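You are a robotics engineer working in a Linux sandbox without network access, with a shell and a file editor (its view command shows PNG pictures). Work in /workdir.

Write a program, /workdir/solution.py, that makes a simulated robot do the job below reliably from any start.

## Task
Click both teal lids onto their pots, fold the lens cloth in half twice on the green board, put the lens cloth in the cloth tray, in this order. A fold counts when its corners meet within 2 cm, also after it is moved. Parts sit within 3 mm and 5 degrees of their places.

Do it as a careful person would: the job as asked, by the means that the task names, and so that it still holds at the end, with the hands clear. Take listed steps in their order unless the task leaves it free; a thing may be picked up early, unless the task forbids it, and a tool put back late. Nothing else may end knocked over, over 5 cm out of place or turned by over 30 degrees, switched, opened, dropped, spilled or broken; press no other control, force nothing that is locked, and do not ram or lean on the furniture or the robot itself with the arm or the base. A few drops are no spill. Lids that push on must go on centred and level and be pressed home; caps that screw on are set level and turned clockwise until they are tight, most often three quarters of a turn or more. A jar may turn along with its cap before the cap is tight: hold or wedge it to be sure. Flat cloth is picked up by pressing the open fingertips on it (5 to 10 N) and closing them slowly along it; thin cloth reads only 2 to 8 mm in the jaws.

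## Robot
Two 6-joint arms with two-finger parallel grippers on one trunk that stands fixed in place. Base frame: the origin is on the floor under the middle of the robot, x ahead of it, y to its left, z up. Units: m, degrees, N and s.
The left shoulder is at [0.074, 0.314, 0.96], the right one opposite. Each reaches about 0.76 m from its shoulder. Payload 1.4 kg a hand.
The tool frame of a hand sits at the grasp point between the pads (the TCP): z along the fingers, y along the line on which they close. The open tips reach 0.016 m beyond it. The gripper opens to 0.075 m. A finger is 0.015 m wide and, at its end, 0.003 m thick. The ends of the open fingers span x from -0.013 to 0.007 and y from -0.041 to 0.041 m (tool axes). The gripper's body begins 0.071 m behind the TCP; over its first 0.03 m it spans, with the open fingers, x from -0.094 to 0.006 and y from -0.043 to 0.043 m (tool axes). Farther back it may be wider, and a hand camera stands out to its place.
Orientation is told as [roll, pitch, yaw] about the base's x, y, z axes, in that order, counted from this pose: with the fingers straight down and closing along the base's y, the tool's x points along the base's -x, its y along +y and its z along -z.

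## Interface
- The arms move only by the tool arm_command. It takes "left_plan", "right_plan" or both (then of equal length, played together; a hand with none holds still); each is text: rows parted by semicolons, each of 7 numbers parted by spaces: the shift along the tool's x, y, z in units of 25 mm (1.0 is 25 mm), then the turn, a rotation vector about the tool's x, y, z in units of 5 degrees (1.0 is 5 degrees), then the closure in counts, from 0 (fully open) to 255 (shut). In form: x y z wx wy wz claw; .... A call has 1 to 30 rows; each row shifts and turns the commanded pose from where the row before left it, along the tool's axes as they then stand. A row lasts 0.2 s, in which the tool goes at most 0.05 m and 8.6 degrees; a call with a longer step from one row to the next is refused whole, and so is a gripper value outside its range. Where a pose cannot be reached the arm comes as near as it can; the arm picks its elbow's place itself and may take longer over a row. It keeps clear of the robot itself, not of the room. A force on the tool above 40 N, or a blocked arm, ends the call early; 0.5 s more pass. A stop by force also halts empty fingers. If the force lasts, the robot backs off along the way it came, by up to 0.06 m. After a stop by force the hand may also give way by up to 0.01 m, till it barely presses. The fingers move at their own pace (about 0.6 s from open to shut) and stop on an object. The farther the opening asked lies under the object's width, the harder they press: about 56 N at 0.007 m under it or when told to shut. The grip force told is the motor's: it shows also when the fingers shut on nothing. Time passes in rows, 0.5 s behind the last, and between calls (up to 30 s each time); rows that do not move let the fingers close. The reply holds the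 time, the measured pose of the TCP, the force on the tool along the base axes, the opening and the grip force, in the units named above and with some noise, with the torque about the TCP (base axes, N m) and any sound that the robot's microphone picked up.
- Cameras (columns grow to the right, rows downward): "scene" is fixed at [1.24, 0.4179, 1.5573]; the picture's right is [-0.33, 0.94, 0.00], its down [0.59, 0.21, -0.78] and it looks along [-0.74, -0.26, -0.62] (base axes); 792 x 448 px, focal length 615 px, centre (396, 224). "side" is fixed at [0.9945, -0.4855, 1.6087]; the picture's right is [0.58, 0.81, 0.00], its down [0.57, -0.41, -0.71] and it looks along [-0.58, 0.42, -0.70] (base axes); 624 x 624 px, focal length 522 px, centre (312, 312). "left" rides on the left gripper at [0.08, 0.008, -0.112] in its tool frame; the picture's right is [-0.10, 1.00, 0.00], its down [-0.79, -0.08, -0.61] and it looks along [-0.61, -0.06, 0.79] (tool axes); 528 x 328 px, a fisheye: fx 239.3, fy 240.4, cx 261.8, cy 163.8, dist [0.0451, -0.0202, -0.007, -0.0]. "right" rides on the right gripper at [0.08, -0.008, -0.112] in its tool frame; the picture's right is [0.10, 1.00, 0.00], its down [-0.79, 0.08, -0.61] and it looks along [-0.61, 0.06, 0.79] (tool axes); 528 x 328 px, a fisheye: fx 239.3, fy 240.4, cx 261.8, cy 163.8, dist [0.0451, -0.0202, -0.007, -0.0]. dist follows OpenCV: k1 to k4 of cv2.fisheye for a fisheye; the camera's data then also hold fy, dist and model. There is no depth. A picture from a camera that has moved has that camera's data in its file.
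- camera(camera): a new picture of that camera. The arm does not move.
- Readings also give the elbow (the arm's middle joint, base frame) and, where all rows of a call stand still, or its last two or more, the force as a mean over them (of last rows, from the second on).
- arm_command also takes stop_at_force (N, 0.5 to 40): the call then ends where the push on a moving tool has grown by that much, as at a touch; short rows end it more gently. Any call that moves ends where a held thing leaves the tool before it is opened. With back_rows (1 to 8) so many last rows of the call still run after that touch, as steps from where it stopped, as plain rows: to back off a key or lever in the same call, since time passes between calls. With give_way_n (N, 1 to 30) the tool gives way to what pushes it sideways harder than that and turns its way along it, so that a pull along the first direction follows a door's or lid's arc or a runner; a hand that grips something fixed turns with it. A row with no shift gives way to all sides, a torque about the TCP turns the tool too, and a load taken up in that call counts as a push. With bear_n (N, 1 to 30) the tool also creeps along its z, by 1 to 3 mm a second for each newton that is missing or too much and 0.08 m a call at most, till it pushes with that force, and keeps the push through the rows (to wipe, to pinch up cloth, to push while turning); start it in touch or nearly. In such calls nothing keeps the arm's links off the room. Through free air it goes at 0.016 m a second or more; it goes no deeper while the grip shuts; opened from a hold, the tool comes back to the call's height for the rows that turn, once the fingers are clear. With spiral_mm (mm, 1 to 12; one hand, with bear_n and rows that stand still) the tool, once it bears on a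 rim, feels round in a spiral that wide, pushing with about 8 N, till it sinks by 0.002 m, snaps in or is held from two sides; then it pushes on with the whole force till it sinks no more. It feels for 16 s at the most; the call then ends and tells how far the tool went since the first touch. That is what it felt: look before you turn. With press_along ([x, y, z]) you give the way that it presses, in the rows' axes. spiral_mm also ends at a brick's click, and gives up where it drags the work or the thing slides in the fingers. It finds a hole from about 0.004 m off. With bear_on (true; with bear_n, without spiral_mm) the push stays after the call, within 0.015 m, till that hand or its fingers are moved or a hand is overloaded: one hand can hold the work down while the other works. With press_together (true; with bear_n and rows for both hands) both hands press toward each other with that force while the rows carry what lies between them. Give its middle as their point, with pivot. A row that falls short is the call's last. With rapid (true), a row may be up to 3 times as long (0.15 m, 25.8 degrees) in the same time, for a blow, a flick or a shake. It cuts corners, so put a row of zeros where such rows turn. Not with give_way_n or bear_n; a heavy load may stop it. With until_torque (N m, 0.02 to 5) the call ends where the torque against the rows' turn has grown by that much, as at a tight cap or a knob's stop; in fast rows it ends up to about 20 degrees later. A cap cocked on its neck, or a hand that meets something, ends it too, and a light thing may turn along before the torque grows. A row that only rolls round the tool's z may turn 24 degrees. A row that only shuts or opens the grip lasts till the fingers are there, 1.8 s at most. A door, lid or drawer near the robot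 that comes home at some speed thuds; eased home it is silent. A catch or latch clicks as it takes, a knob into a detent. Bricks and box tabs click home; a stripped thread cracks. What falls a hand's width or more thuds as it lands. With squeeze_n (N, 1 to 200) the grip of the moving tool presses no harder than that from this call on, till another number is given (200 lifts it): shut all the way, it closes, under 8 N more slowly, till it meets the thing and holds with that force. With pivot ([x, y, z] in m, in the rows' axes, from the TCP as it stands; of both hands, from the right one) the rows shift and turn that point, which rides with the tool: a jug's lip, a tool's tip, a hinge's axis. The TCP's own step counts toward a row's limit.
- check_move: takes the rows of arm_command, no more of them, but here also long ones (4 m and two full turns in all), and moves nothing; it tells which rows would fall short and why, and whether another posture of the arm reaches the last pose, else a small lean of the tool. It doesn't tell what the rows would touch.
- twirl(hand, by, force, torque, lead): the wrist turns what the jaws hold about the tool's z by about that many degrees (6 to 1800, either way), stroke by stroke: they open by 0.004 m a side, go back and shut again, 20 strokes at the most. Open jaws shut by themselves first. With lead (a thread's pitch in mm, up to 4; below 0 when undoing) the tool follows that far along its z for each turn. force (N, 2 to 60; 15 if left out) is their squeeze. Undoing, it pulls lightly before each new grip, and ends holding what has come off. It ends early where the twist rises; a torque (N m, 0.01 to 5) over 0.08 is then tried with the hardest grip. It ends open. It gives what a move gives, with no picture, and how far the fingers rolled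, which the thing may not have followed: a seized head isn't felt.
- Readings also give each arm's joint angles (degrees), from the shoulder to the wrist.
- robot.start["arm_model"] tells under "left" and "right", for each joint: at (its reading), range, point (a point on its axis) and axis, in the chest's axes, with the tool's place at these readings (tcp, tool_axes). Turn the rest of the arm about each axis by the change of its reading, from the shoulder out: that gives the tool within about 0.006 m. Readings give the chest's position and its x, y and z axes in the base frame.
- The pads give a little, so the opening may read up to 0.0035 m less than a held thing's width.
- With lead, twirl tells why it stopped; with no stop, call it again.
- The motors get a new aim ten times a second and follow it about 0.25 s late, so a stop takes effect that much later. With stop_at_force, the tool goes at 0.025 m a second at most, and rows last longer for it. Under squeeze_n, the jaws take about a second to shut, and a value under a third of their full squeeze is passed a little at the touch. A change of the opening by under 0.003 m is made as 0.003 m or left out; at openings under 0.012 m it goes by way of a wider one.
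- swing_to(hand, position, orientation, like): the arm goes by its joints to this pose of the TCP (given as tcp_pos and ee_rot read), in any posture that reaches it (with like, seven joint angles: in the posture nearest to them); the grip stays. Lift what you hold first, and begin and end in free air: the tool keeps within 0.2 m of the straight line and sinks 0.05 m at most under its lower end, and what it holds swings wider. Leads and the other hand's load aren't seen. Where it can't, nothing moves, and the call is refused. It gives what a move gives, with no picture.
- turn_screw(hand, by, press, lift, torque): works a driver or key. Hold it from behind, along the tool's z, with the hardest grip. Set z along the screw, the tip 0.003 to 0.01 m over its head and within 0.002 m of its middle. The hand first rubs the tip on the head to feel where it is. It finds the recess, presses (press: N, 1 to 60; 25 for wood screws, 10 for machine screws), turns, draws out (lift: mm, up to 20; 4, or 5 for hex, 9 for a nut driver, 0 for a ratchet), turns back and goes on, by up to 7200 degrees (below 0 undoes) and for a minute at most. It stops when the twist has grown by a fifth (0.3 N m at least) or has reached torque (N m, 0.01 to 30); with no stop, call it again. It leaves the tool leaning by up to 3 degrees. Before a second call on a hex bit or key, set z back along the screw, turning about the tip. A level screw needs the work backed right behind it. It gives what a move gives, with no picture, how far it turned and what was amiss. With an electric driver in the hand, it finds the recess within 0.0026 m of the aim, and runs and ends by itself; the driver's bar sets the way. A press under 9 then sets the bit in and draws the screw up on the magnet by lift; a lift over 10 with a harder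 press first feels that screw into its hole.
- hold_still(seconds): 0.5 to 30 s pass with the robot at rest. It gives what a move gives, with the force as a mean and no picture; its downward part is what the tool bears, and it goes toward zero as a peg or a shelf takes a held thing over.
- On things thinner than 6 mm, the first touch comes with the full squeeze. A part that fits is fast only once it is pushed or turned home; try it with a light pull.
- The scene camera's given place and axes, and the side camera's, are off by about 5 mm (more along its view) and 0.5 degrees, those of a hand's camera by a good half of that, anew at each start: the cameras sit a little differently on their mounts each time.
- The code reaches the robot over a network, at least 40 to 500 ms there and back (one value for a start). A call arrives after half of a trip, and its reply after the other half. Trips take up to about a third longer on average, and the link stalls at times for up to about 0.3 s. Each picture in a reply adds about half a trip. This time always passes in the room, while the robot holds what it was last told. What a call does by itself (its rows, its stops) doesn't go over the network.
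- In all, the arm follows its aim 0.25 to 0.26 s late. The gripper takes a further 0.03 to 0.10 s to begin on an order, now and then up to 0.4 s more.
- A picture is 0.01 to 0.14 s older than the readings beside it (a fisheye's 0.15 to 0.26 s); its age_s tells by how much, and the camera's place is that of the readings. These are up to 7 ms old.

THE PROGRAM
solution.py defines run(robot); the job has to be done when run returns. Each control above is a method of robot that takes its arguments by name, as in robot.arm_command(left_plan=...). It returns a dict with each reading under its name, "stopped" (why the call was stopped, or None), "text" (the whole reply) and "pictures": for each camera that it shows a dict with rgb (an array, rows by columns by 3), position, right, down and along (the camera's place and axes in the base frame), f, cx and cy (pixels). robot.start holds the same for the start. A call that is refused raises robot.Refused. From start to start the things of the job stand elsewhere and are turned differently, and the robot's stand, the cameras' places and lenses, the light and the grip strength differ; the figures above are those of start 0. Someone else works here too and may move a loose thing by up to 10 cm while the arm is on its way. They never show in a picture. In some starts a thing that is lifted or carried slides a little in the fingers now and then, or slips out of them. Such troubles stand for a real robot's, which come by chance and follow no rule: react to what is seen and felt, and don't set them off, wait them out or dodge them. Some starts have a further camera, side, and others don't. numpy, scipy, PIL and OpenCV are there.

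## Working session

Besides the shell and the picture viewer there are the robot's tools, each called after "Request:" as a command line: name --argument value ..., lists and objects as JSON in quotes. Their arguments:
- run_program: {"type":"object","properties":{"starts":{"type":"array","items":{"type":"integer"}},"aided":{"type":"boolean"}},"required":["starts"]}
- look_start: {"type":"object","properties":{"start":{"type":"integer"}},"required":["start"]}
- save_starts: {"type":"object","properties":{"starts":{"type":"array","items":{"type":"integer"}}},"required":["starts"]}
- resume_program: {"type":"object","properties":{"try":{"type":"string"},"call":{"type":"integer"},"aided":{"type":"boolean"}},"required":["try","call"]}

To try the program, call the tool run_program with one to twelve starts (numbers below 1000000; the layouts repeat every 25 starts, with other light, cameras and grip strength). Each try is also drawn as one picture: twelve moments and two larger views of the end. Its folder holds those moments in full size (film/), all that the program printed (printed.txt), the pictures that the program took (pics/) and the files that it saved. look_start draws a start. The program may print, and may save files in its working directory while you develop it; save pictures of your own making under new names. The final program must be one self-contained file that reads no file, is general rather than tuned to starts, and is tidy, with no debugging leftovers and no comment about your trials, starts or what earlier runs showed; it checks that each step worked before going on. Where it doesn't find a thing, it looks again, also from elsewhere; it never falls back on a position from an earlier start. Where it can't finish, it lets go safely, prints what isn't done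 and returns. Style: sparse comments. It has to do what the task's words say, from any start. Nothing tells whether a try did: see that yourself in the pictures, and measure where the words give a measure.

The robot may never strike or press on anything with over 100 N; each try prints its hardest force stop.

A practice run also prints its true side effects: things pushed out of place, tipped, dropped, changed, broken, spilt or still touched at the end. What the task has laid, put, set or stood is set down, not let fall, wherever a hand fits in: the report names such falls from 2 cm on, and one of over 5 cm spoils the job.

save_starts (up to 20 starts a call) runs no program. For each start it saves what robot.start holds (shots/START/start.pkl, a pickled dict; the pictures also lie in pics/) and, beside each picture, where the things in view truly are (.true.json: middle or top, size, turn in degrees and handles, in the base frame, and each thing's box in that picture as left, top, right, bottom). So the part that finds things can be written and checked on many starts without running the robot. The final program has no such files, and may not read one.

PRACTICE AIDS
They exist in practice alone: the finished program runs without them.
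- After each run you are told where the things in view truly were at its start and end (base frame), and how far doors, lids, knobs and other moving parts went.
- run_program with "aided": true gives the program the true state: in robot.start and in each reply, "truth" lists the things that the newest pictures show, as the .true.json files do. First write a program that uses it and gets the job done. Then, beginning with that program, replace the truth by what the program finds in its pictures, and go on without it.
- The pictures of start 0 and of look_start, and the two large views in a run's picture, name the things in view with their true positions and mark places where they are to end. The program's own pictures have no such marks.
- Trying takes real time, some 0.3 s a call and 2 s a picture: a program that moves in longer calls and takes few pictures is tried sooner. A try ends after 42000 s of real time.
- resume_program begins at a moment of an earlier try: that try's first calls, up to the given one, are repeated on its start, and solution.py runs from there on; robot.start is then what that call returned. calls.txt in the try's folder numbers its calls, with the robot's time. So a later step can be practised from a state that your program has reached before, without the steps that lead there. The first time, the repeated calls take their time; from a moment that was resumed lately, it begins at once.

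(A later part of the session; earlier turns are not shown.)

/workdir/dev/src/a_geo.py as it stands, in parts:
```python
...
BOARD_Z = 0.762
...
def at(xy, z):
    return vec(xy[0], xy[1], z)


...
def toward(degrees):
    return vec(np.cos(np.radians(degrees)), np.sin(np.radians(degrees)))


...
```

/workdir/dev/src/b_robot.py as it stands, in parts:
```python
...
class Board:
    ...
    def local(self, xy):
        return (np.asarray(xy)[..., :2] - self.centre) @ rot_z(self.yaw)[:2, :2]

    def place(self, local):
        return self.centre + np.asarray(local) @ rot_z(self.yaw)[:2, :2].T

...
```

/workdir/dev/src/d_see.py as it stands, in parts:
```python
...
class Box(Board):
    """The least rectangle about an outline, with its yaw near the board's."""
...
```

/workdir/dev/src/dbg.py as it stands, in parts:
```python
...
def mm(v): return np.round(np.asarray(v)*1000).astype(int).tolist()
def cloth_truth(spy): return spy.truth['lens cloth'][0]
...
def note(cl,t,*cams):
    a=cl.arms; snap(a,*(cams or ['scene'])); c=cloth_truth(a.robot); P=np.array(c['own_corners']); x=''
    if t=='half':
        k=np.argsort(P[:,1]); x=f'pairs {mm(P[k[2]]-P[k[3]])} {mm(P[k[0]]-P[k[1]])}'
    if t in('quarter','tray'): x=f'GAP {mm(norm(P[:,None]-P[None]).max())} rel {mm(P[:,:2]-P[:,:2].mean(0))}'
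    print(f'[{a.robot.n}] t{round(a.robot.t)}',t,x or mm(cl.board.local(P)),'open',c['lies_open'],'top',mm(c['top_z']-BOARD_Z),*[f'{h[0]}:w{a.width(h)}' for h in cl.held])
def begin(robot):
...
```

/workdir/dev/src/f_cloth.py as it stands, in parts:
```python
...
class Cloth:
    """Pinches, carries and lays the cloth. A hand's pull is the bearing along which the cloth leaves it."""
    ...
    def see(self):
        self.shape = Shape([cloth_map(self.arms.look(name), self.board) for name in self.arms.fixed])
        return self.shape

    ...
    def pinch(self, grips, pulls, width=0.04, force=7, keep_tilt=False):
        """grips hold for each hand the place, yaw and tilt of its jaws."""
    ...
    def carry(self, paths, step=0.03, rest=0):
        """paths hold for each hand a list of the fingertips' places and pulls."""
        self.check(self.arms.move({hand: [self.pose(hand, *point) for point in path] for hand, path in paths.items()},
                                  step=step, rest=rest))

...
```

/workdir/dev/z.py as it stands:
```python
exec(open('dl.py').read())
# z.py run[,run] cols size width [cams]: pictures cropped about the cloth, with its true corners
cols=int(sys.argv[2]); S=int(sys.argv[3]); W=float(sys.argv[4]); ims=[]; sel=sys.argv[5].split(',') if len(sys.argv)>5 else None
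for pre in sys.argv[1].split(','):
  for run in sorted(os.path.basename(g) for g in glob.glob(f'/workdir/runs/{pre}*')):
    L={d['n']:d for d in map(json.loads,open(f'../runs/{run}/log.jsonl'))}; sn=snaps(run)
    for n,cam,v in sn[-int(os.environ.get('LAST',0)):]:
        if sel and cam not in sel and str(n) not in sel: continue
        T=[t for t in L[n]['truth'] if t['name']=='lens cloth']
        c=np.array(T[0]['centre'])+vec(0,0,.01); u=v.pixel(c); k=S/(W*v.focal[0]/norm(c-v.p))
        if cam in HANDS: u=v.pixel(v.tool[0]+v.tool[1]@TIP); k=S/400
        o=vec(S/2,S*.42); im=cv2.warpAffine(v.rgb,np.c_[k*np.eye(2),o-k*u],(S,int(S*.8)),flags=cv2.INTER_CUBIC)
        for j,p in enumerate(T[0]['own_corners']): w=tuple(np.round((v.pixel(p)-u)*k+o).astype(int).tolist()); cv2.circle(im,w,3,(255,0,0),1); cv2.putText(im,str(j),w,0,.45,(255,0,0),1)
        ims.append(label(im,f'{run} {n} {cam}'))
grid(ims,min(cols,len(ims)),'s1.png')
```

View /workdir/dev/s1.png

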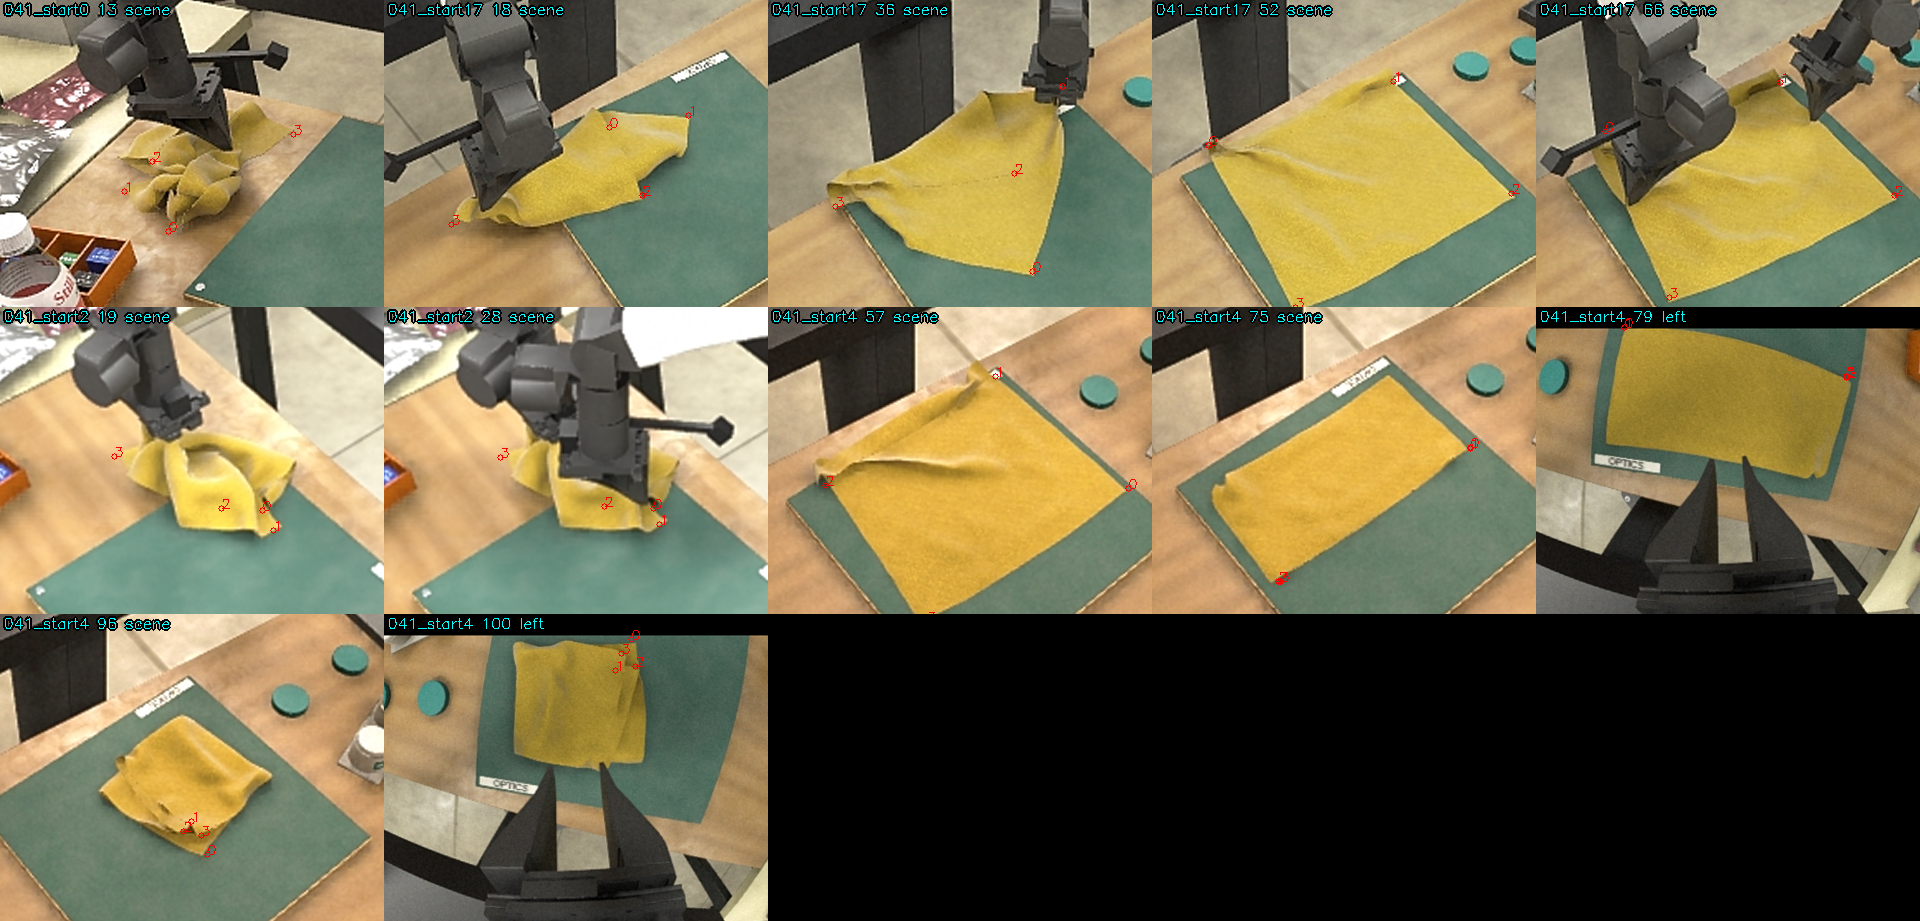

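```bash
cd /workdir/runs; for r in 040_* 041_*; do echo $r $(stat -c %y $r/solution.py | cut -c12-19) $(stat -c %y $r/log.jsonl | cut -c12-19) $(stat -c %y $r/film.png | cut -c12-19) $(ls $r/pics/*.png | wc -l); done; nproc; uptime; cd ../dev; cat lg.py; python3 lg.py 041_start17 57 65; python3 lg.py 041_start4 82 95
```

```text
040_start0 09:10:15 09:15:34 00:00:00 16
040_start17 09:10:15 09:14:42 00:00:00 16
040_start2 09:10:15 09:15:09 00:00:00 16
040_start4 09:10:15 09:14:15 00:00:00 16
041_start0 09:17:05 09:18:11 00:00:00 8
041_start17 09:17:05 09:25:45 00:00:00 20
041_start2 09:17:05 09:20:07 00:00:00 12
041_start4 09:17:04 09:29:49 00:00:00 31
2
 09:30:59 up 13:40,  0 users,  load average: 0.02, 0.04, 0.00
import json,sys
run,a,b=sys.argv[1],int(sys.argv[2]),int(sys.argv[3])
for l in open(f'/workdir/runs/{run}/log.jsonl'):
    d=json.loads(l)
    if a<=d['n']<=b and 'time' in d:
        print(d['n'],d['time'],d['args'],*[f"{h[0]} {d[h+'_tcp_pos']} F{d.get(h+'_mean force',d[h+'_force'])} w{d[h+'_width']} f{d[h+'_finger_force']}" for h in('left','right') if h+'_plan' in d['args']],d['stopped'] or '',d.get('heard',''))
58 119.2 {'left_plan': 1, 'right_plan': 1} l [0.5238, -0.0454, 0.7917] F[-0.4, 0.7, 0.1] w0.0447 f0.1 r [0.4797, -0.3223, 0.7904] F[0.7, 0.3, 0.6] w0.0445 f0.1  
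59 120.4 {'left_plan': 2, 'right_plan': 2} l [0.5266, -0.0475, 0.7818] F[2.8, -1.2, -0.5] w0.0447 f0.0 r [0.4793, -0.3218, 0.7795] F[-1.0, -0.1, 2.9] w0.0445 f0.1  
60 122.3 {'left_plan': 5, 'right_plan': 5} l [0.5256, -0.0462, 0.7788] F[0.7, 0.1, 7.5] w0.0447 f0.0 r [0.4787, -0.3208, 0.7786] F[-0.3, -0.1, 10.6] w0.0445 f0.1  
61 124.1 {'left_plan': 5, 'right_plan': 5, 'squeeze_n': 200} l [0.5266, -0.0477, 0.7813] F[1.05, -0.06, 8.06] w0.0275 f1.5 r [0.4795, -0.3216, 0.7803] F[-0.68, -0.46, 8.17] w0.028 f0.1 stopped in row 2 (left hand): the held thing left the tool; the commanded pose is now the measured one 
62 126.0 {'left_plan': 5, 'right_plan': 5} l [0.5243, -0.0466, 0.7791] F[2.5, -0.7, 6.0] w0.0265 f0.5 r [0.479, -0.321, 0.779] F[0.3, 1.0, 6.4] w0.028 f0.0  
63 128.2 {'left_plan': 5, 'right_plan': 5, 'squeeze_n': 200} l [0.5249, -0.0453, 0.7789] F[-0.4, 0.13, 7.03] w0.0 f34.1 r [0.4786, -0.321, 0.779] F[-0.33, -0.26, 6.76] w0.0018 f52.3  
64 129.7 {'left_plan': 2, 'right_plan': 2} l [0.5268, -0.0467, 0.7817] F[3.2, -1.5, 0.7] w0.0 f34.1 r [0.4792, -0.3216, 0.78] F[1.3, -0.1, 2.5] w0.0018 f51.8  
65 131.1 {'left_plan': 3, 'right_plan': 3} l [0.5203, -0.0442, 0.7905] F[0.9, -0.3, -0.2] w0.0 f34.4 r [0.4776, -0.3216, 0.7931] F[0.2, -0.6, -0.1] w0.0018 f52.0  
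82 163.7 {'left_plan': 4, 'right_plan': 4} l [0.3363, -0.1445, 0.7986] F[0.0, 0.9, 0.8] w0.0524 f0.1 r [0.4931, -0.1341, 0.8035] F[-0.6, 0.1, 1.2] w0.0524 f0.0  
84 164.8 {'left_plan': 1, 'right_plan': 1} l [0.3355, -0.1415, 0.7897] F[0.4, -1.0, 0.7] w0.0524 f0.1 r [0.4885, -0.1339, 0.7944] F[-1.0, -0.9, 0.4] w0.0524 f0.0  
85 165.6 {'left_plan': 1} l [0.3372, -0.1408, 0.7893] F[0.5, -0.7, 0.8] w0.0524 f0.1  
86 166.6 {'left_plan': 2, 'right_plan': 2} l [0.3375, -0.143, 0.7804] F[-0.9, 0.9, 2.2] w0.0524 f0.0 r [0.4877, -0.1341, 0.7832] F[-2.6, -1.0, 2.6] w0.0524 f0.4  
87 168.8 {'left_plan': 8, 'right_plan': 8} l [0.3365, -0.1411, 0.7769] F[-1.6, 0.5, 14.4] w0.052 f0.0 r [0.4865, -0.1355, 0.7795] F[-0.1, 1.3, 11.8] w0.0524 f0.1  
88 175.6 {'left_plan': 5, 'right_plan': 5, 'squeeze_n': 200} l [0.3468, -0.1326, 0.7772] F[-0.12, 2.17, 14.79] w0.0017 f31.9 r [0.4758, -0.1363, 0.7795] F[-0.37, -0.73, 14.5] w0.0037 f20.9  
89 177.0 {'left_plan': 4, 'right_plan': 4} l [0.3523, -0.1383, 0.7816] F[3.3, -0.9, 0.4] w0.0017 f32.2 r [0.4768, -0.135, 0.7834] F[-2.8, -1.9, 3.6] w0.0031 f17.0  
90 178.2 {'left_plan': 3, 'right_plan': 3} l [0.349, -0.135, 0.7903] F[2.0, 0.3, -0.8] w0.0017 f31.6 r [0.473, -0.1357, 0.7916] F[-1.3, -0.6, 0.3] w0.0027 f15.3  
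91 181.4 {'left_plan': 13, 'right_plan': 13} l [0.3574, -0.224, 0.9675] F[0.14, 3.3, -0.74] w0.0017 f32.1 r [0.4764, -0.2278, 0.9732] F[-0.62, -0.46, -0.03] w0.0027 f15.2  
92 184.6 {'left_plan': 13, 'right_plan': 13} l [0.3434, -0.0005, 0.7867] F[2.7, 0.0, 1.7] w0.0017 f32.1 r [0.4638, 0.0162, 0.7939] F[-3.3, -2.6, 3.5] w0.0027 f15.6  
93 191.0 {'left_plan': 3, 'right_plan': 3} l [0.3252, 0.006, 0.7766] F[0.28, -0.08, 0.08] w0.0303 f0.1 r [0.4798, 0.0218, 0.7941] F[-1.02, -0.4, 0.32] w0.0296 f0.1  
94 192.5 {'left_plan': 4, 'right_plan': 4} l [0.3113, 0.0098, 0.8406] F[-0.2, -0.6, -0.4] w0.0303 f0.0 r [0.4908, 0.0262, 0.8738] F[2.5, 1.2, -0.1] w0.0296 f0.1  
95 196.5 {'left_plan': 16, 'right_plan': 16} l [0.2746, 0.4053, 1.0015] F[0.5, 0.0, 0.2] w0.0303 f0.0 r [0.29, -0.3973, 1.0036] F[0.9, 0.5, 0.8] w0.0296 f0.1  
```

```bash
cd /workdir/runs; grep -l "flip" 0[23]*/printed.txt; for r in 024 025 026 027 028 029 030 031 032 033 034 035 037 038; do echo "$r: $(sed -n '/^def run/,$p' ${r}_*/solution.py | tail -n +3 | tr '\n' ' ' | cut -c1-330) => $(grep -h GAP ${r}_*/printed.txt | tr '\n' ' ')"; done
```

```text
032_start0/printed.txt
024:     st=dict(robot.start); sh=_pickle.load(open(f'/workdir/shots/{run_key()}/start.pkl','rb'))     keep=robot.start; robot.start=sh; arms=Arms(robot); robot.start=keep     if 'left_tcp_pos' not in keep: keep=robot.hold_still(seconds=0.5)     arms.reply=keep; arms.asked={h:arms.reading(h) for h in HANDS}; arms.opening={h:(0.0 if k => 
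025:     st=dict(robot.start); sh=_pickle.load(open(f'/workdir/shots/{run_key()}/start.pkl','rb'))     keep=robot.start; robot.start=sh; arms=Arms(robot); robot.start=keep     if 'left_tcp_pos' not in keep: keep=robot.hold_still(seconds=0.5)     arms.reply=keep; arms.asked={h:arms.reading(h) for h in HANDS}; arms.opening={h:(0.0 if k => 
026:     st=dict(robot.start); sh=_pickle.load(open(f'/workdir/shots/{run_key()}/start.pkl','rb'))     keep=robot.start; robot.start=sh; arms=Arms(robot); robot.start=keep     if 'left_tcp_pos' not in keep: keep=robot.hold_still(seconds=0.5)     arms.reply=keep; arms.asked={h:arms.reading(h) for h in HANDS}; arms.opening={h:(0.0 if k => 
027:     st=dict(robot.start); sh=_pickle.load(open(f'/workdir/shots/{run_key()}/start.pkl','rb'))     keep=robot.start; robot.start=sh; arms=Arms(robot); robot.start=keep     if 'left_tcp_pos' not in keep: keep=robot.hold_still(seconds=0.5)     arms.reply=keep; arms.asked={h:arms.reading(h) for h in HANDS}; arms.opening={h:(0.0 if k =>    GAP 310 
028:     st=dict(robot.start); sh=_pickle.load(open(f'/workdir/shots/{run_key()}/start.pkl','rb'))     keep=robot.start; robot.start=sh; arms=Arms(robot); robot.start=keep     if 'left_tcp_pos' not in keep: keep=robot.hold_still(seconds=0.5)     arms.reply=keep; arms.asked={h:arms.reading(h) for h in HANDS}; arms.opening={h:(0.0 if k =>    GAP 144 
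029:     st=dict(robot.start); sh=_pickle.load(open(f'/workdir/shots/{run_key()}/start.pkl','rb'))     keep=robot.start; robot.start=sh; arms=Arms(robot); robot.start=keep     if 'left_tcp_pos' not in keep: keep=robot.hold_still(seconds=0.5)     arms.reply=keep; arms.asked={h:arms.reading(h) for h in HANDS}; arms.opening={h:(0.0 if k => 
030:     st=dict(robot.start); sh=_pickle.load(open(f'/workdir/shots/{run_key()}/start.pkl','rb'))     keep=robot.start; robot.start=sh; arms=Arms(robot); robot.start=keep     if 'left_tcp_pos' not in keep: keep=robot.hold_still(seconds=0.5)     arms.reply=keep; arms.asked={h:arms.reading(h) for h in HANDS}; arms.opening={h:(0.0 if k => 
031:     st=dict(robot.start); sh=_pickle.load(open(f'/workdir/shots/{run_key()}/start.pkl','rb'))     keep=robot.start; robot.start=sh; arms=Arms(robot); robot.start=keep     if 'left_tcp_pos' not in keep: keep=robot.hold_still(seconds=0.5)     arms.reply=keep; arms.asked={h:arms.reading(h) for h in HANDS}; arms.opening={h:(0.0 if k =>    GAP 66 
032:     st=dict(robot.start); sh=_pickle.load(open(f'/workdir/shots/{run_key()}/start.pkl','rb'))     keep=robot.start; robot.start=sh; arms=Arms(robot); robot.start=keep     if 'left_tcp_pos' not in keep: keep=robot.hold_still(seconds=0.5)     arms.reply=keep; arms.asked={h:arms.reading(h) for h in HANDS}; arms.opening={h:(0.0 if k =>    GAP 171 
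033:     st=dict(robot.start); sh=_pickle.load(open(f'/workdir/shots/{run_key()}/start.pkl','rb'))     keep=robot.start; robot.start=sh; arms=Arms(robot); robot.start=keep     if 'left_tcp_pos' not in keep: keep=robot.hold_still(seconds=0.5)     arms.reply=keep; arms.asked={h:arms.reading(h) for h in HANDS}; arms.opening={h:(0.0 if k =>    GAP 181 
034:     st=dict(robot.start); sh=_pickle.load(open(f'/workdir/shots/{run_key()}/start.pkl','rb'))     keep=robot.start; robot.start=sh; arms=Arms(robot); robot.start=keep     if 'left_tcp_pos' not in keep: keep=robot.hold_still(seconds=0.5)     arms.reply=keep; arms.asked={h:arms.reading(h) for h in HANDS}; arms.opening={h:(0.0 if k =>    GAP 100 
035:     st=dict(robot.start); sh=_pickle.load(open(f'/workdir/shots/{run_key()}/start.pkl','rb'))     keep=robot.start; robot.start=sh; arms=Arms(robot); robot.start=keep     if 'left_tcp_pos' not in keep: keep=robot.hold_still(seconds=0.5)     arms.reply=keep; arms.asked={h:arms.reading(h) for h in HANDS}; arms.opening={h:(0.0 if k => 
037:     st=dict(robot.start); sh=_pickle.load(open(f'/workdir/shots/{run_key()}/start.pkl','rb'))     keep=robot.start; robot.start=sh; arms=Arms(robot); robot.start=keep     if 'left_tcp_pos' not in keep: keep=robot.hold_still(seconds=0.5)     arms.reply=keep; arms.asked={h:arms.reading(h) for h in HANDS}; arms.opening={h:(0.0 if k =>    GAP 54 
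038:     st=dict(robot.start); sh=_pickle.load(open(f'/workdir/shots/{run_key()}/start.pkl','rb'))     keep=robot.start; robot.start=sh; arms=Arms(robot); robot.start=keep     if 'left_tcp_pos' not in keep: keep=robot.hold_still(seconds=0.5)     arms.reply=keep; arms.asked={h:arms.reading(h) for h in HANDS}; arms.opening={h:(0.0 if k =>    GAP 50 
```

```bash
cd /workdir/dev; python3 z.py 032,033 6 320 0.45
```

```text
(no output)
```

View /workdir/dev/s1.png

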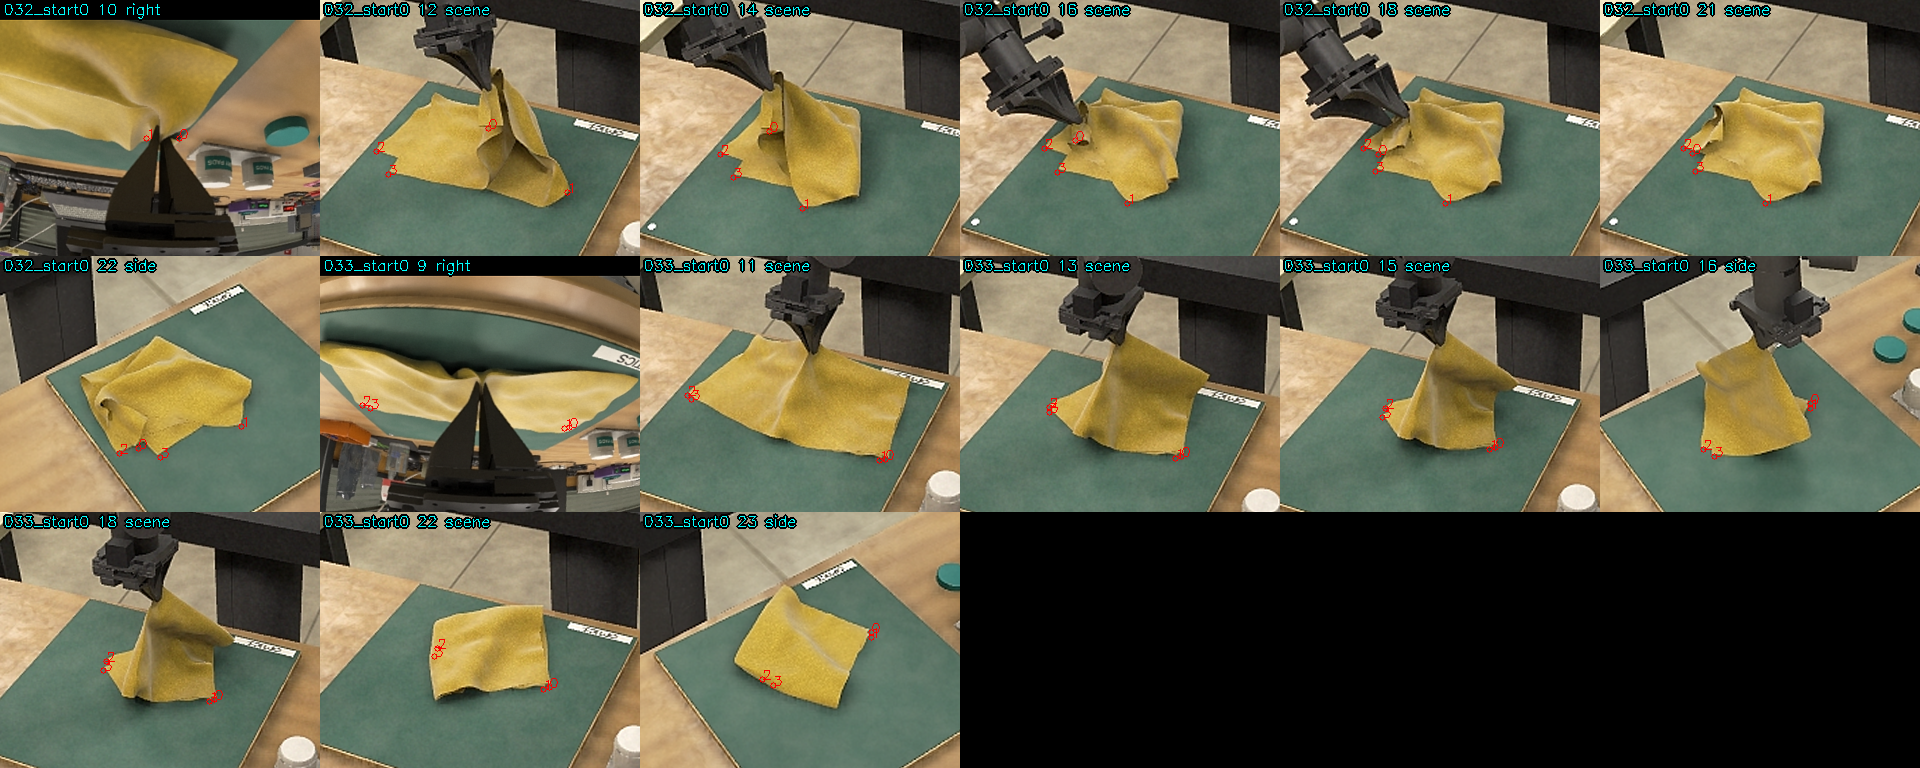

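```bash
cd /workdir/dev; for r in 027 028 034; do echo "$r: $(sed -n '/^def run(robot)/,$p' ../runs/${r}_*/solution.py | tail -n +3 | cut -c1-260)"; done; python3 z.py 027,028,034 6 320 0.45 scene
```

```text
027:     bite(cl,{'left':(vec(.352,-.009),180,0,0),'right':(vec(.509,-.012),0,180,180)}); snap(arms,'left','right')
    sp=cl.span()+.006; m=(arms.tip('left')+arms.tip('right'))/2; print(sp,cl.twist)
    cl.carry_taut([(at(m,.87),180),(at(m,.95),180),(at(m+vec(0,.1,0),.95),180)],sp,rest=3); note(cl,'hang','scene','side')
    cl.carry_taut([(at(m+vec(0,.1-.23*t,0),.95-.178*t),180) for t in(.5,1)],sp,rest=1); note(cl,'laid','scene')
    cl.let_go(*HANDS); note(cl,'quarter','scene','side'); gap(cl)
028:     P,Rs=bite(cl,{'left':(vec(.357,-.009),-60,30,180),'right':(vec(.503,-.012),80,30,0)}); snap(arms,'left','right')
    P['left'][0]-=.002; P['right'][0]+=.002
    rigid(cl,P,Rs,[(0,0,.1),(0,-.02,.19),(0,-.08,.19)],step=.03,rest=3); note(cl,'hang','scene','side')
    rigid(cl,P,Rs,[(0,.16,.006)],step=.03,rest=1); note(cl,'laid','scene')
    arms.grip({h:.03 for h in P},3); rigid(cl,P,Rs,[(0,.16,.08)],step=.03); cl.twist={}; arms.park(*HANDS); note(cl,'quarter','scene','side'); gap(cl)
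034:     P,Rs=bite(cl,{h:(vec(.362,-.004),-2,38,90)},width=.05,force=8); p=P[h]
    T=lambda d,t:touching(p+np.array(d),aim(-2,t))
    arms.go(h,T((.01,0,.06),30),T((.05,0,.14),15),T((.09,0,.2),15),step=.02,rest=1); note(cl,'up','scene')
    arms.go(h,T((.09,0,.26),25),T((.09,-.15,.26),25),step=.03,rest=3); note(cl,'hang','scene','side')
    arms.go(h,T((.08,.0,.13),25),step=.03,rest=1); note(cl,'mid','scene')
    arms.go(h,T((.07,.15,.008),33),step=.03,rest=1); note(cl,'laid','scene')
    arms.grip({h:.03},3); arms.go(h,T((.07,.15,.08),33)); cl.twist={}; arms.park(h); note(cl,'quarter','scene','side'); gap(cl)
```

View /workdir/dev/s1.png

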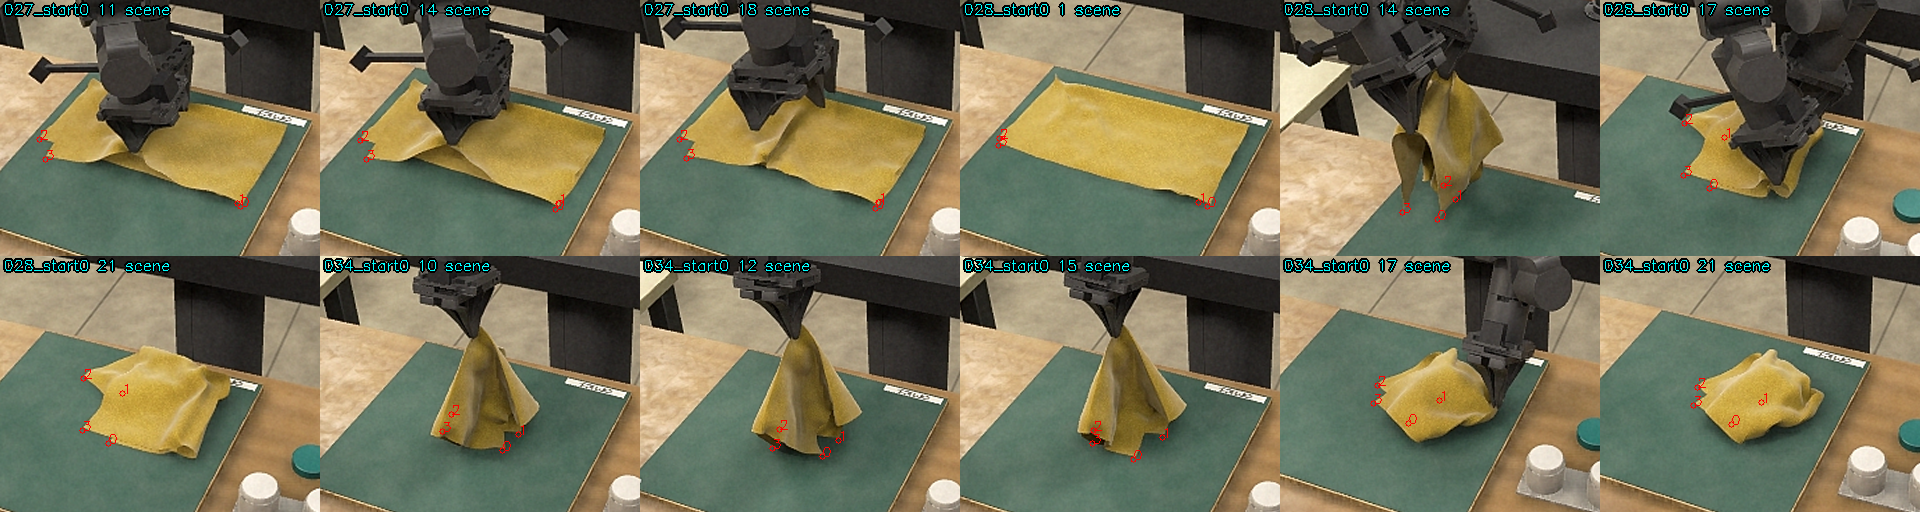

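```bash
cd /workdir/dev; for r in 035 031; do echo "$r: $(sed -n '/^def run(robot)/,$p' ../runs/${r}_*/solution.py | tail -n +3 | cut -c1-260)"; done; cut -c1-200 ../runs/035*/printed.txt; python3 z.py 035,031,038 6 320 0.4
```

```text
035:     P,Rs=bite(cl,{h:(vec(.44,.147),-2,10,90)},width=.045,force=10); p=P[h]; note(cl,'bit','side'); rel(cl)
    T=lambda y,z:leaning(h,vec(.44,y,z),-2)
    arms.go(h,T(.2,.83),T(.25,.9),step=.025,rest=1); note(cl,'up','scene'); rel(cl)
    arms.go(h,T(.3,.96),T(.46,.96),step=.025,rest=2); note(cl,'hang','scene','side'); rel(cl)
    arms.go(h,T(.52,.91),T(.665,.775),step=.025,rest=1); note(cl,'laid','scene'); rel(cl)
    arms.grip({h:.03},3); arms.go(h,T(.665,.86)); cl.twist={}; arms.park(h); note(cl,'tray','scene','side'); rel(cl)
031:     P,Rs=bite(cl,{'left':(vec(.359,-.006),-45,38,180),'right':(vec(.496,-.011),86,38,0)},width=.052); snap(arms,'left','right')
    P['left'][0]-=.004; P['right'][0]+=.004
    rigid(cl,P,Rs,[(0,0,.1),(0,-.02,.19),(0,-.11,.19)],step=.03,rest=3); note(cl,'hang','scene','side')
    rigid(cl,P,Rs,[(0,.12,.006)],step=.03,rest=1); note(cl,'laid','scene')
    arms.grip({h:.03 for h in P},3); rigid(cl,P,Rs,[(0,.12,.08)],step=.03); cl.twist={}; arms.park(*HANDS); note(cl,'quarter','scene','side'); gap(cl)
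[1] t0 start [[516, 33, 763], [512, 34, 764], [518, -32, 763], [548, -17, 763]] open 0.31 top 0.79
   rel [[-8, 28], [-12, 30], [-6, -37], [24, -22]]
[7] bite left yaw -2 off [0, 0, 3] [0, -7, 3] w 0.0 
[10] t181.4 bit [[516, 33, 763], [512, 34, 764], [518, -31, 763], [547, -15, 763]] open 0.32 top 0.786 l[457, 145, 787] w0.0
   rel [[-7, 28], [-11, 29], [-5, -36], [24, -20]]
[12] t184.0 up [[516, 33, 763], [512, 34, 764], [518, -31, 763], [547, -15, 763]] open 0.32 top 0.786 l[440, 253, 896] w0.0
   rel [[-7, 28], [-11, 29], [-5, -36], [24, -20]]
[15] t187.4 hang [[516, 33, 763], [512, 34, 764], [518, -31, 763], [547, -15, 763]] open 0.32 top 0.786 l[440, 458, 963] w0.0
   rel [[-7, 28], [-11, 29], [-5, -36], [24, -20]]
[17] t191.2 laid [[516, 33, 763], [512, 34, 764], [518, -31, 763], [547, -15, 763]] open 0.32 top 0.786 l[439, 663, 778] w0.0
   rel [[-7, 28], [-11, 29], [-5, -36], [24, -20]]
[22] t196.7 tray [[516, 33, 763], [512, 34, 764], [518, -31, 763], [547, -15, 763]] open 0.32 top 0.786
   rel [[-7, 28], [-11, 29], [-5, -36], [24, -20]]
```

View /workdir/dev/s1.png

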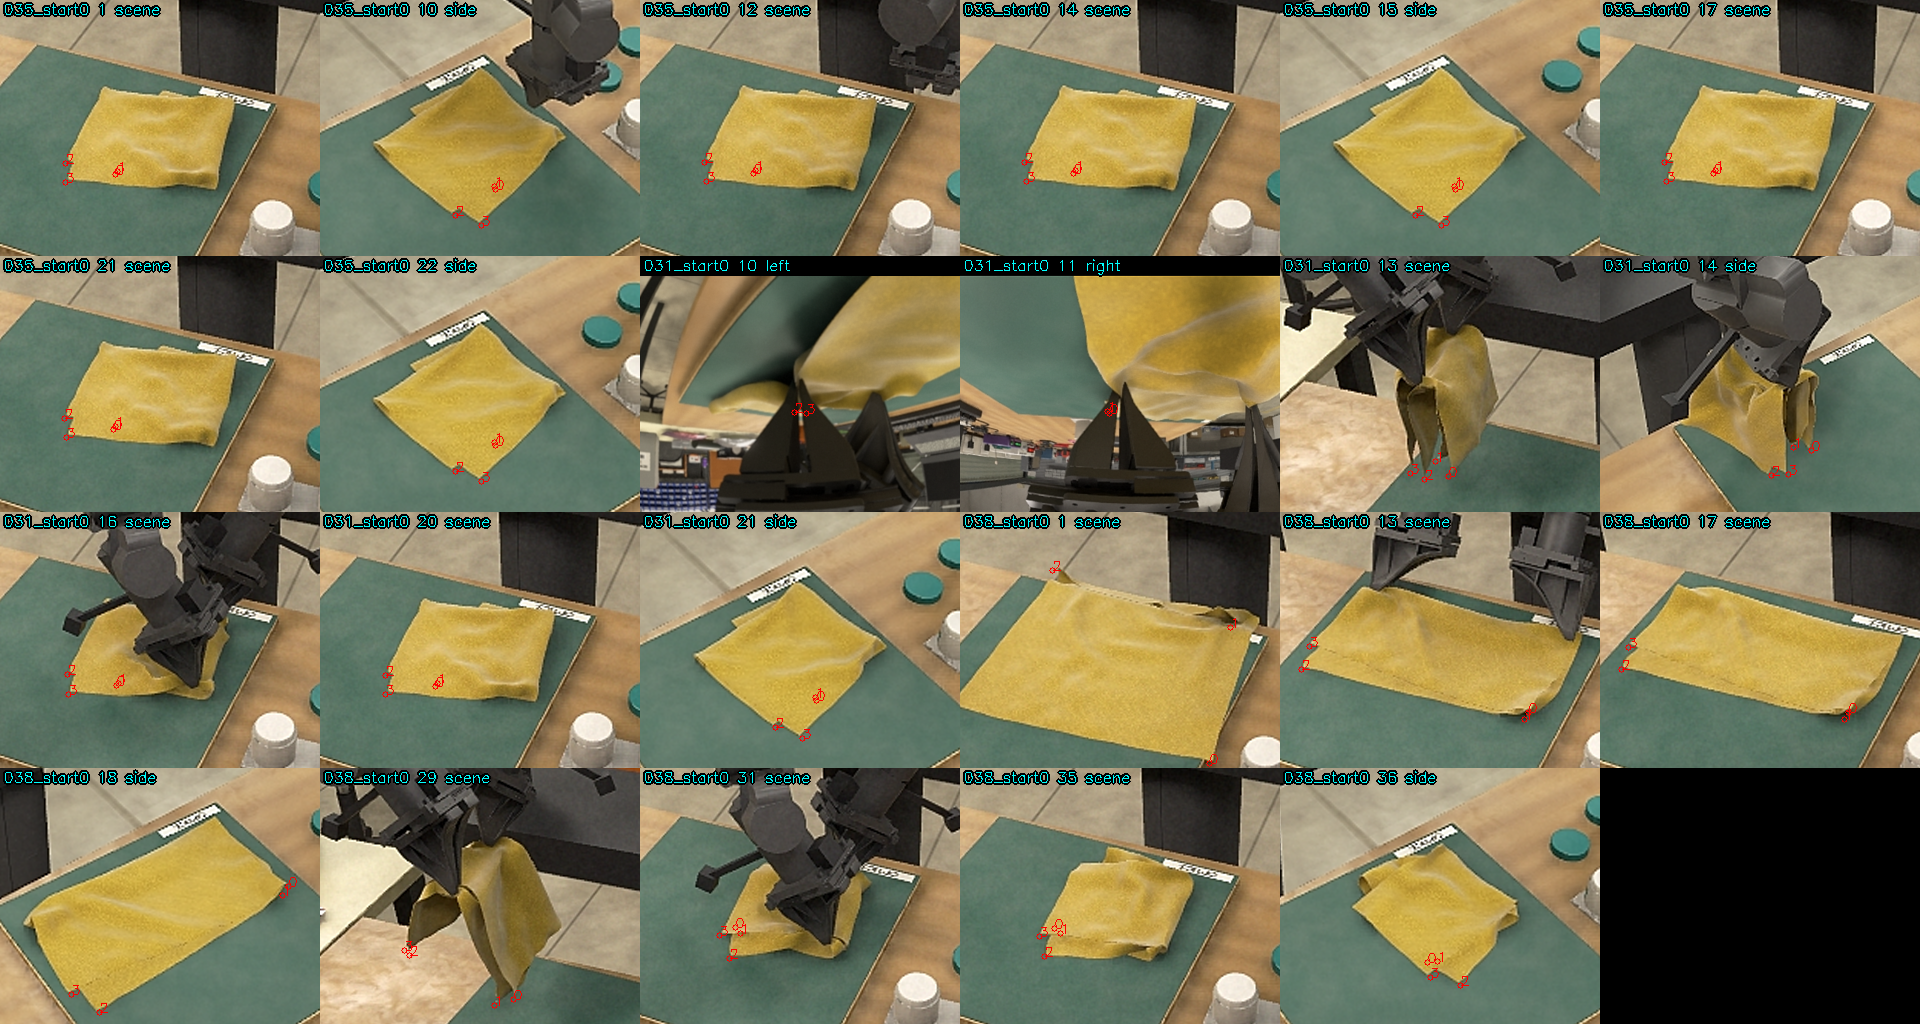

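```bash
cd /workdir/dev; sed -n 76,84p ../runs/041_start4/calls.txt | cut -c1-80; cat > src/e_p.py <<'E'
def run(robot):
    arms,board=begin(robot); cl=Cloth(arms,board); S=cl.see(); b=Box(S.rim,board.yaw); o=toward(b.yaw)
    c=np.array(cloth_truth(arms.robot)['own_corners']); print('far edge',mm(b.local(c)),mm(b.half))
    C=b.place((b.half[0]-.158+.008,0))
    cl.pinch({'left':(C,b.yaw,38)},{'left':b.yaw},.072,7,keep_tilt=True); note(cl,'pinch','scene','side')
    for dx,z in((0,.045),(-.03,.045),(-.06,.03)):
        cl.carry({'left':[(at(C+dx*o,BOARD_Z+z),b.yaw)]},step=.015,rest=1); note(cl,'drag','scene','side')
E
./b e_p.py
```

```text
76 146.0 s camera
77 146.3 s camera
78 152.3 s arm_command
79 152.4 s camera
80 157.8 s arm_command
81 162.3 s arm_command
82 163.7 s arm_command
83 163.8 s camera
84 164.8 s arm_command
built
```

Request:
resume_program --try "041_start4" --call 80 --aided true

```text
start 4: the program ran to its end; ended at 178 s after 23 calls; force stops 0; side effects: optics cloth is still touched; picture: runs/042_start4/film.png
truly, at the start (base frame, m): lens pad holder middle [0.509, 0.213, 0.774], turned 112.0 degrees; teal lid middle [0.382, 0.276, 0.756], turned -100.0 degrees; teal lid middle [0.393, 0.153, 0.756], turned -74.0 degrees; lens cloth middle [0.418, -0.41, 0.772], its own corners [[0.516, -0.393, 0.751], [0.463, -0.47, 0.752], [0.437, -0.455, 0.792], [0.312, -0.302, 0.751]], 30% lying open; green board top [0.468, -0.102, 0.762], turned -84.0 degrees; cloth tray top [0.385, 0.45, 0.754], turned -92.0 degrees; cloth tray middle [0.385, 0.45, 0.76], turned -92.0 degrees; green board middle [0.468, -0.102, 0.756], turned -84.0 degrees; memory chip middle [0.604, 0.594, 0.757], turned -90.0 degrees; microchip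 middle [0.604, 0.646, 0.757], turned -90.0 degrees
truly, at the end (base frame, m): lens pad holder middle [0.509, 0.213, 0.774], turned 112.0 degrees; teal lid middle [0.382, 0.276, 0.756], turned -100.0 degrees; teal lid middle [0.393, 0.153, 0.756], turned -74.0 degrees; lens cloth middle [0.386, -0.117, 0.775], its own corners [[0.424, 0.02, 0.764], [0.436, 0.031, 0.763], [0.477, -0.254, 0.763], [0.466, -0.226, 0.764]], 39% lying open; green board top [0.468, -0.102, 0.762], turned -84.0 degrees; cloth tray top [0.385, 0.45, 0.754], turned -92.0 degrees; green board middle [0.468, -0.102, 0.756], turned -84.0 degrees; antistatic bag middle [0.33, -0.66, 0.761], turned -100.0 degrees; relay middle [0.599, -0.396, 0.765], turned -82.0 degrees; antistatic bag middle [0.5, -0.635, 0.77], turned -78.0 degrees; terminal block middle [0.607, -0.438, 0.76], turned -82.0 degrees; capacitor middle [0.614, -0.479, 0.77], turned -82.0 degrees; open parts tray middle [0.625, -0.435, 0.767], turned -82.0 degrees; relay middle [0.635, -0.391, 0.765], turned -82.0 degrees; terminal block middle [0.639, -0.433, 0.76], turned -82.0 degrees; capacitor middle [0.647, -0.474, 0.77], turned -82.0 degrees
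far edge [[77, 165], [77, 165], [81, -152], [82, -150]] [85, 162]
  [10] pinch left yaw 4 tilt 38 off [3, -3, 7] w 0.002
[14] t174 pinch [[-12, 143], [0, 155], [4, -158], [1, -133]] open 0.41 top 31 l:w0.002
[17] t176 drag [[-17, 140], [-5, 151], [4, -154], [-2, -125]] open 0.41 top 46 l:w0.002
[20] t177 drag [[-31, 131], [-18, 141], [-1, -146], [-10, -117]] open 0.39 top 49 l:w0.002
[23] t178 drag [[-31, 131], [-18, 141], [-1, -146], [-10, -117]] open 0.39 top 49 l:w0.002
```

```bash
cd /workdir/dev; python3 z.py 042 4 480 0.4
```

```text
(no output)
```

View /workdir/dev/s1.png

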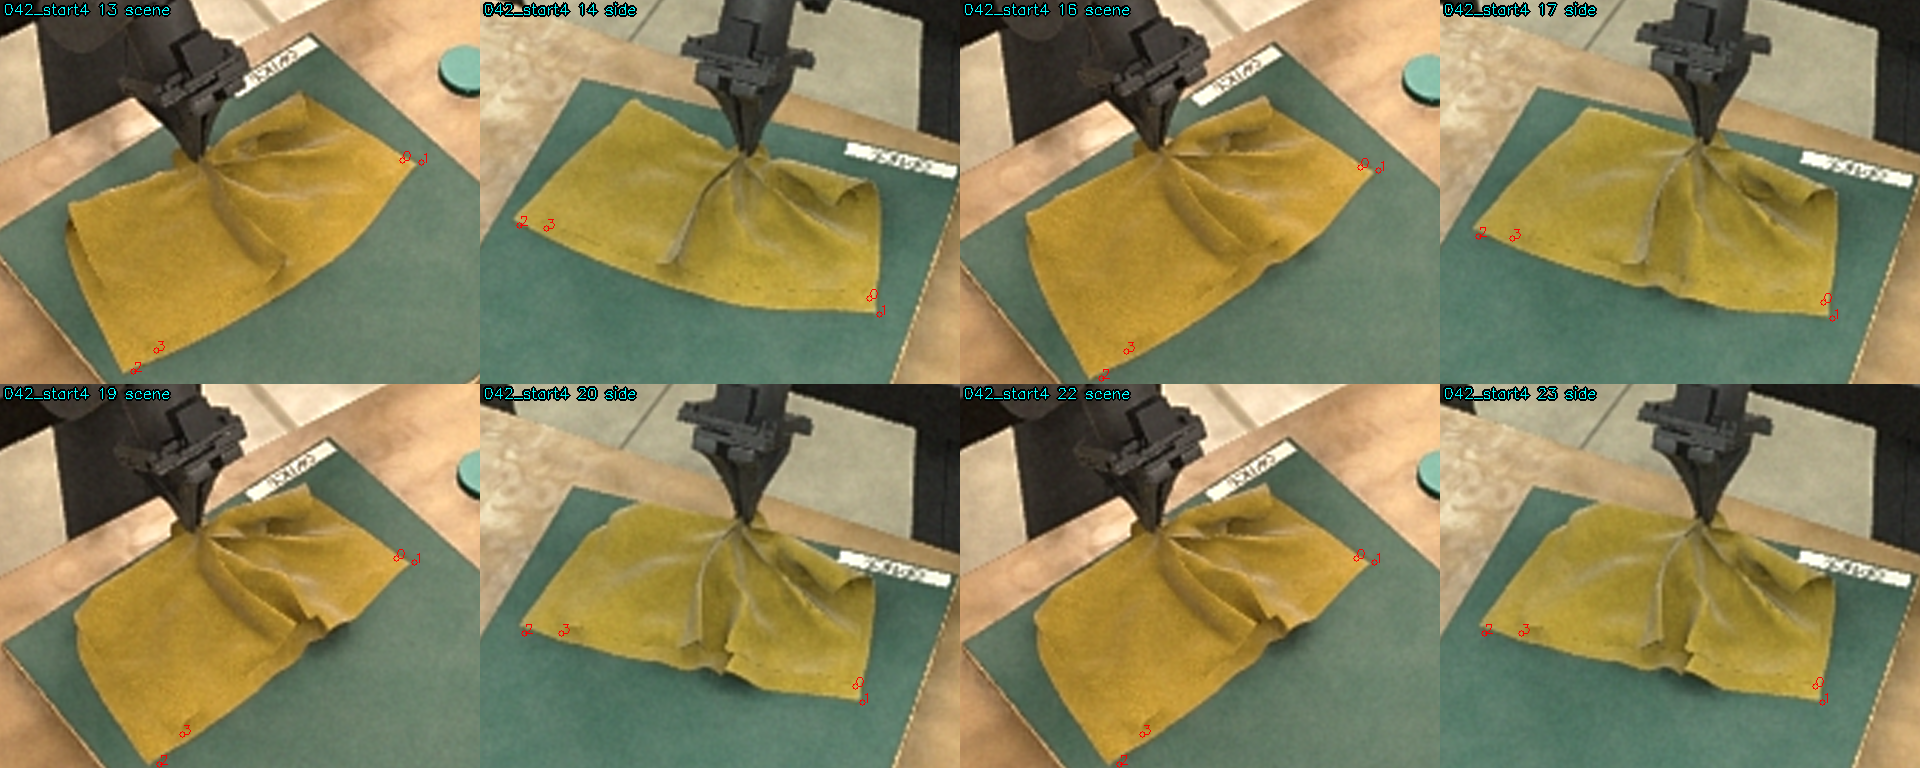

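```bash
cd /workdir/dev; for r in 029 030; do echo "$r: $(sed -n '/^def run(robot)/,$p' ../runs/${r}_*/solution.py | tail -n +3 | cut -c1-300)"; cut -c1-170 ../runs/${r}*/printed.txt; done; python3 z.py 029,030 8 240 0.3
```

```text
029:     trial(cl,'right',vec(.508,-.012),88,0,-2,.055,.04)
[16] [[-21, -16, -7], [-8, -5, 12], [-14, -11, 7], [-15, -11, 5], [-12, -10, 8]] 0.0023 
030:     trial(cl,'right',vec(.508,-.012),88,30,-2,.055,.04)
[18] [[0, 0, 1], [-5, 0, 1], [-10, -1, 1], [-7, -1, 1], [-9, -1, 2]] 0.0022 
```

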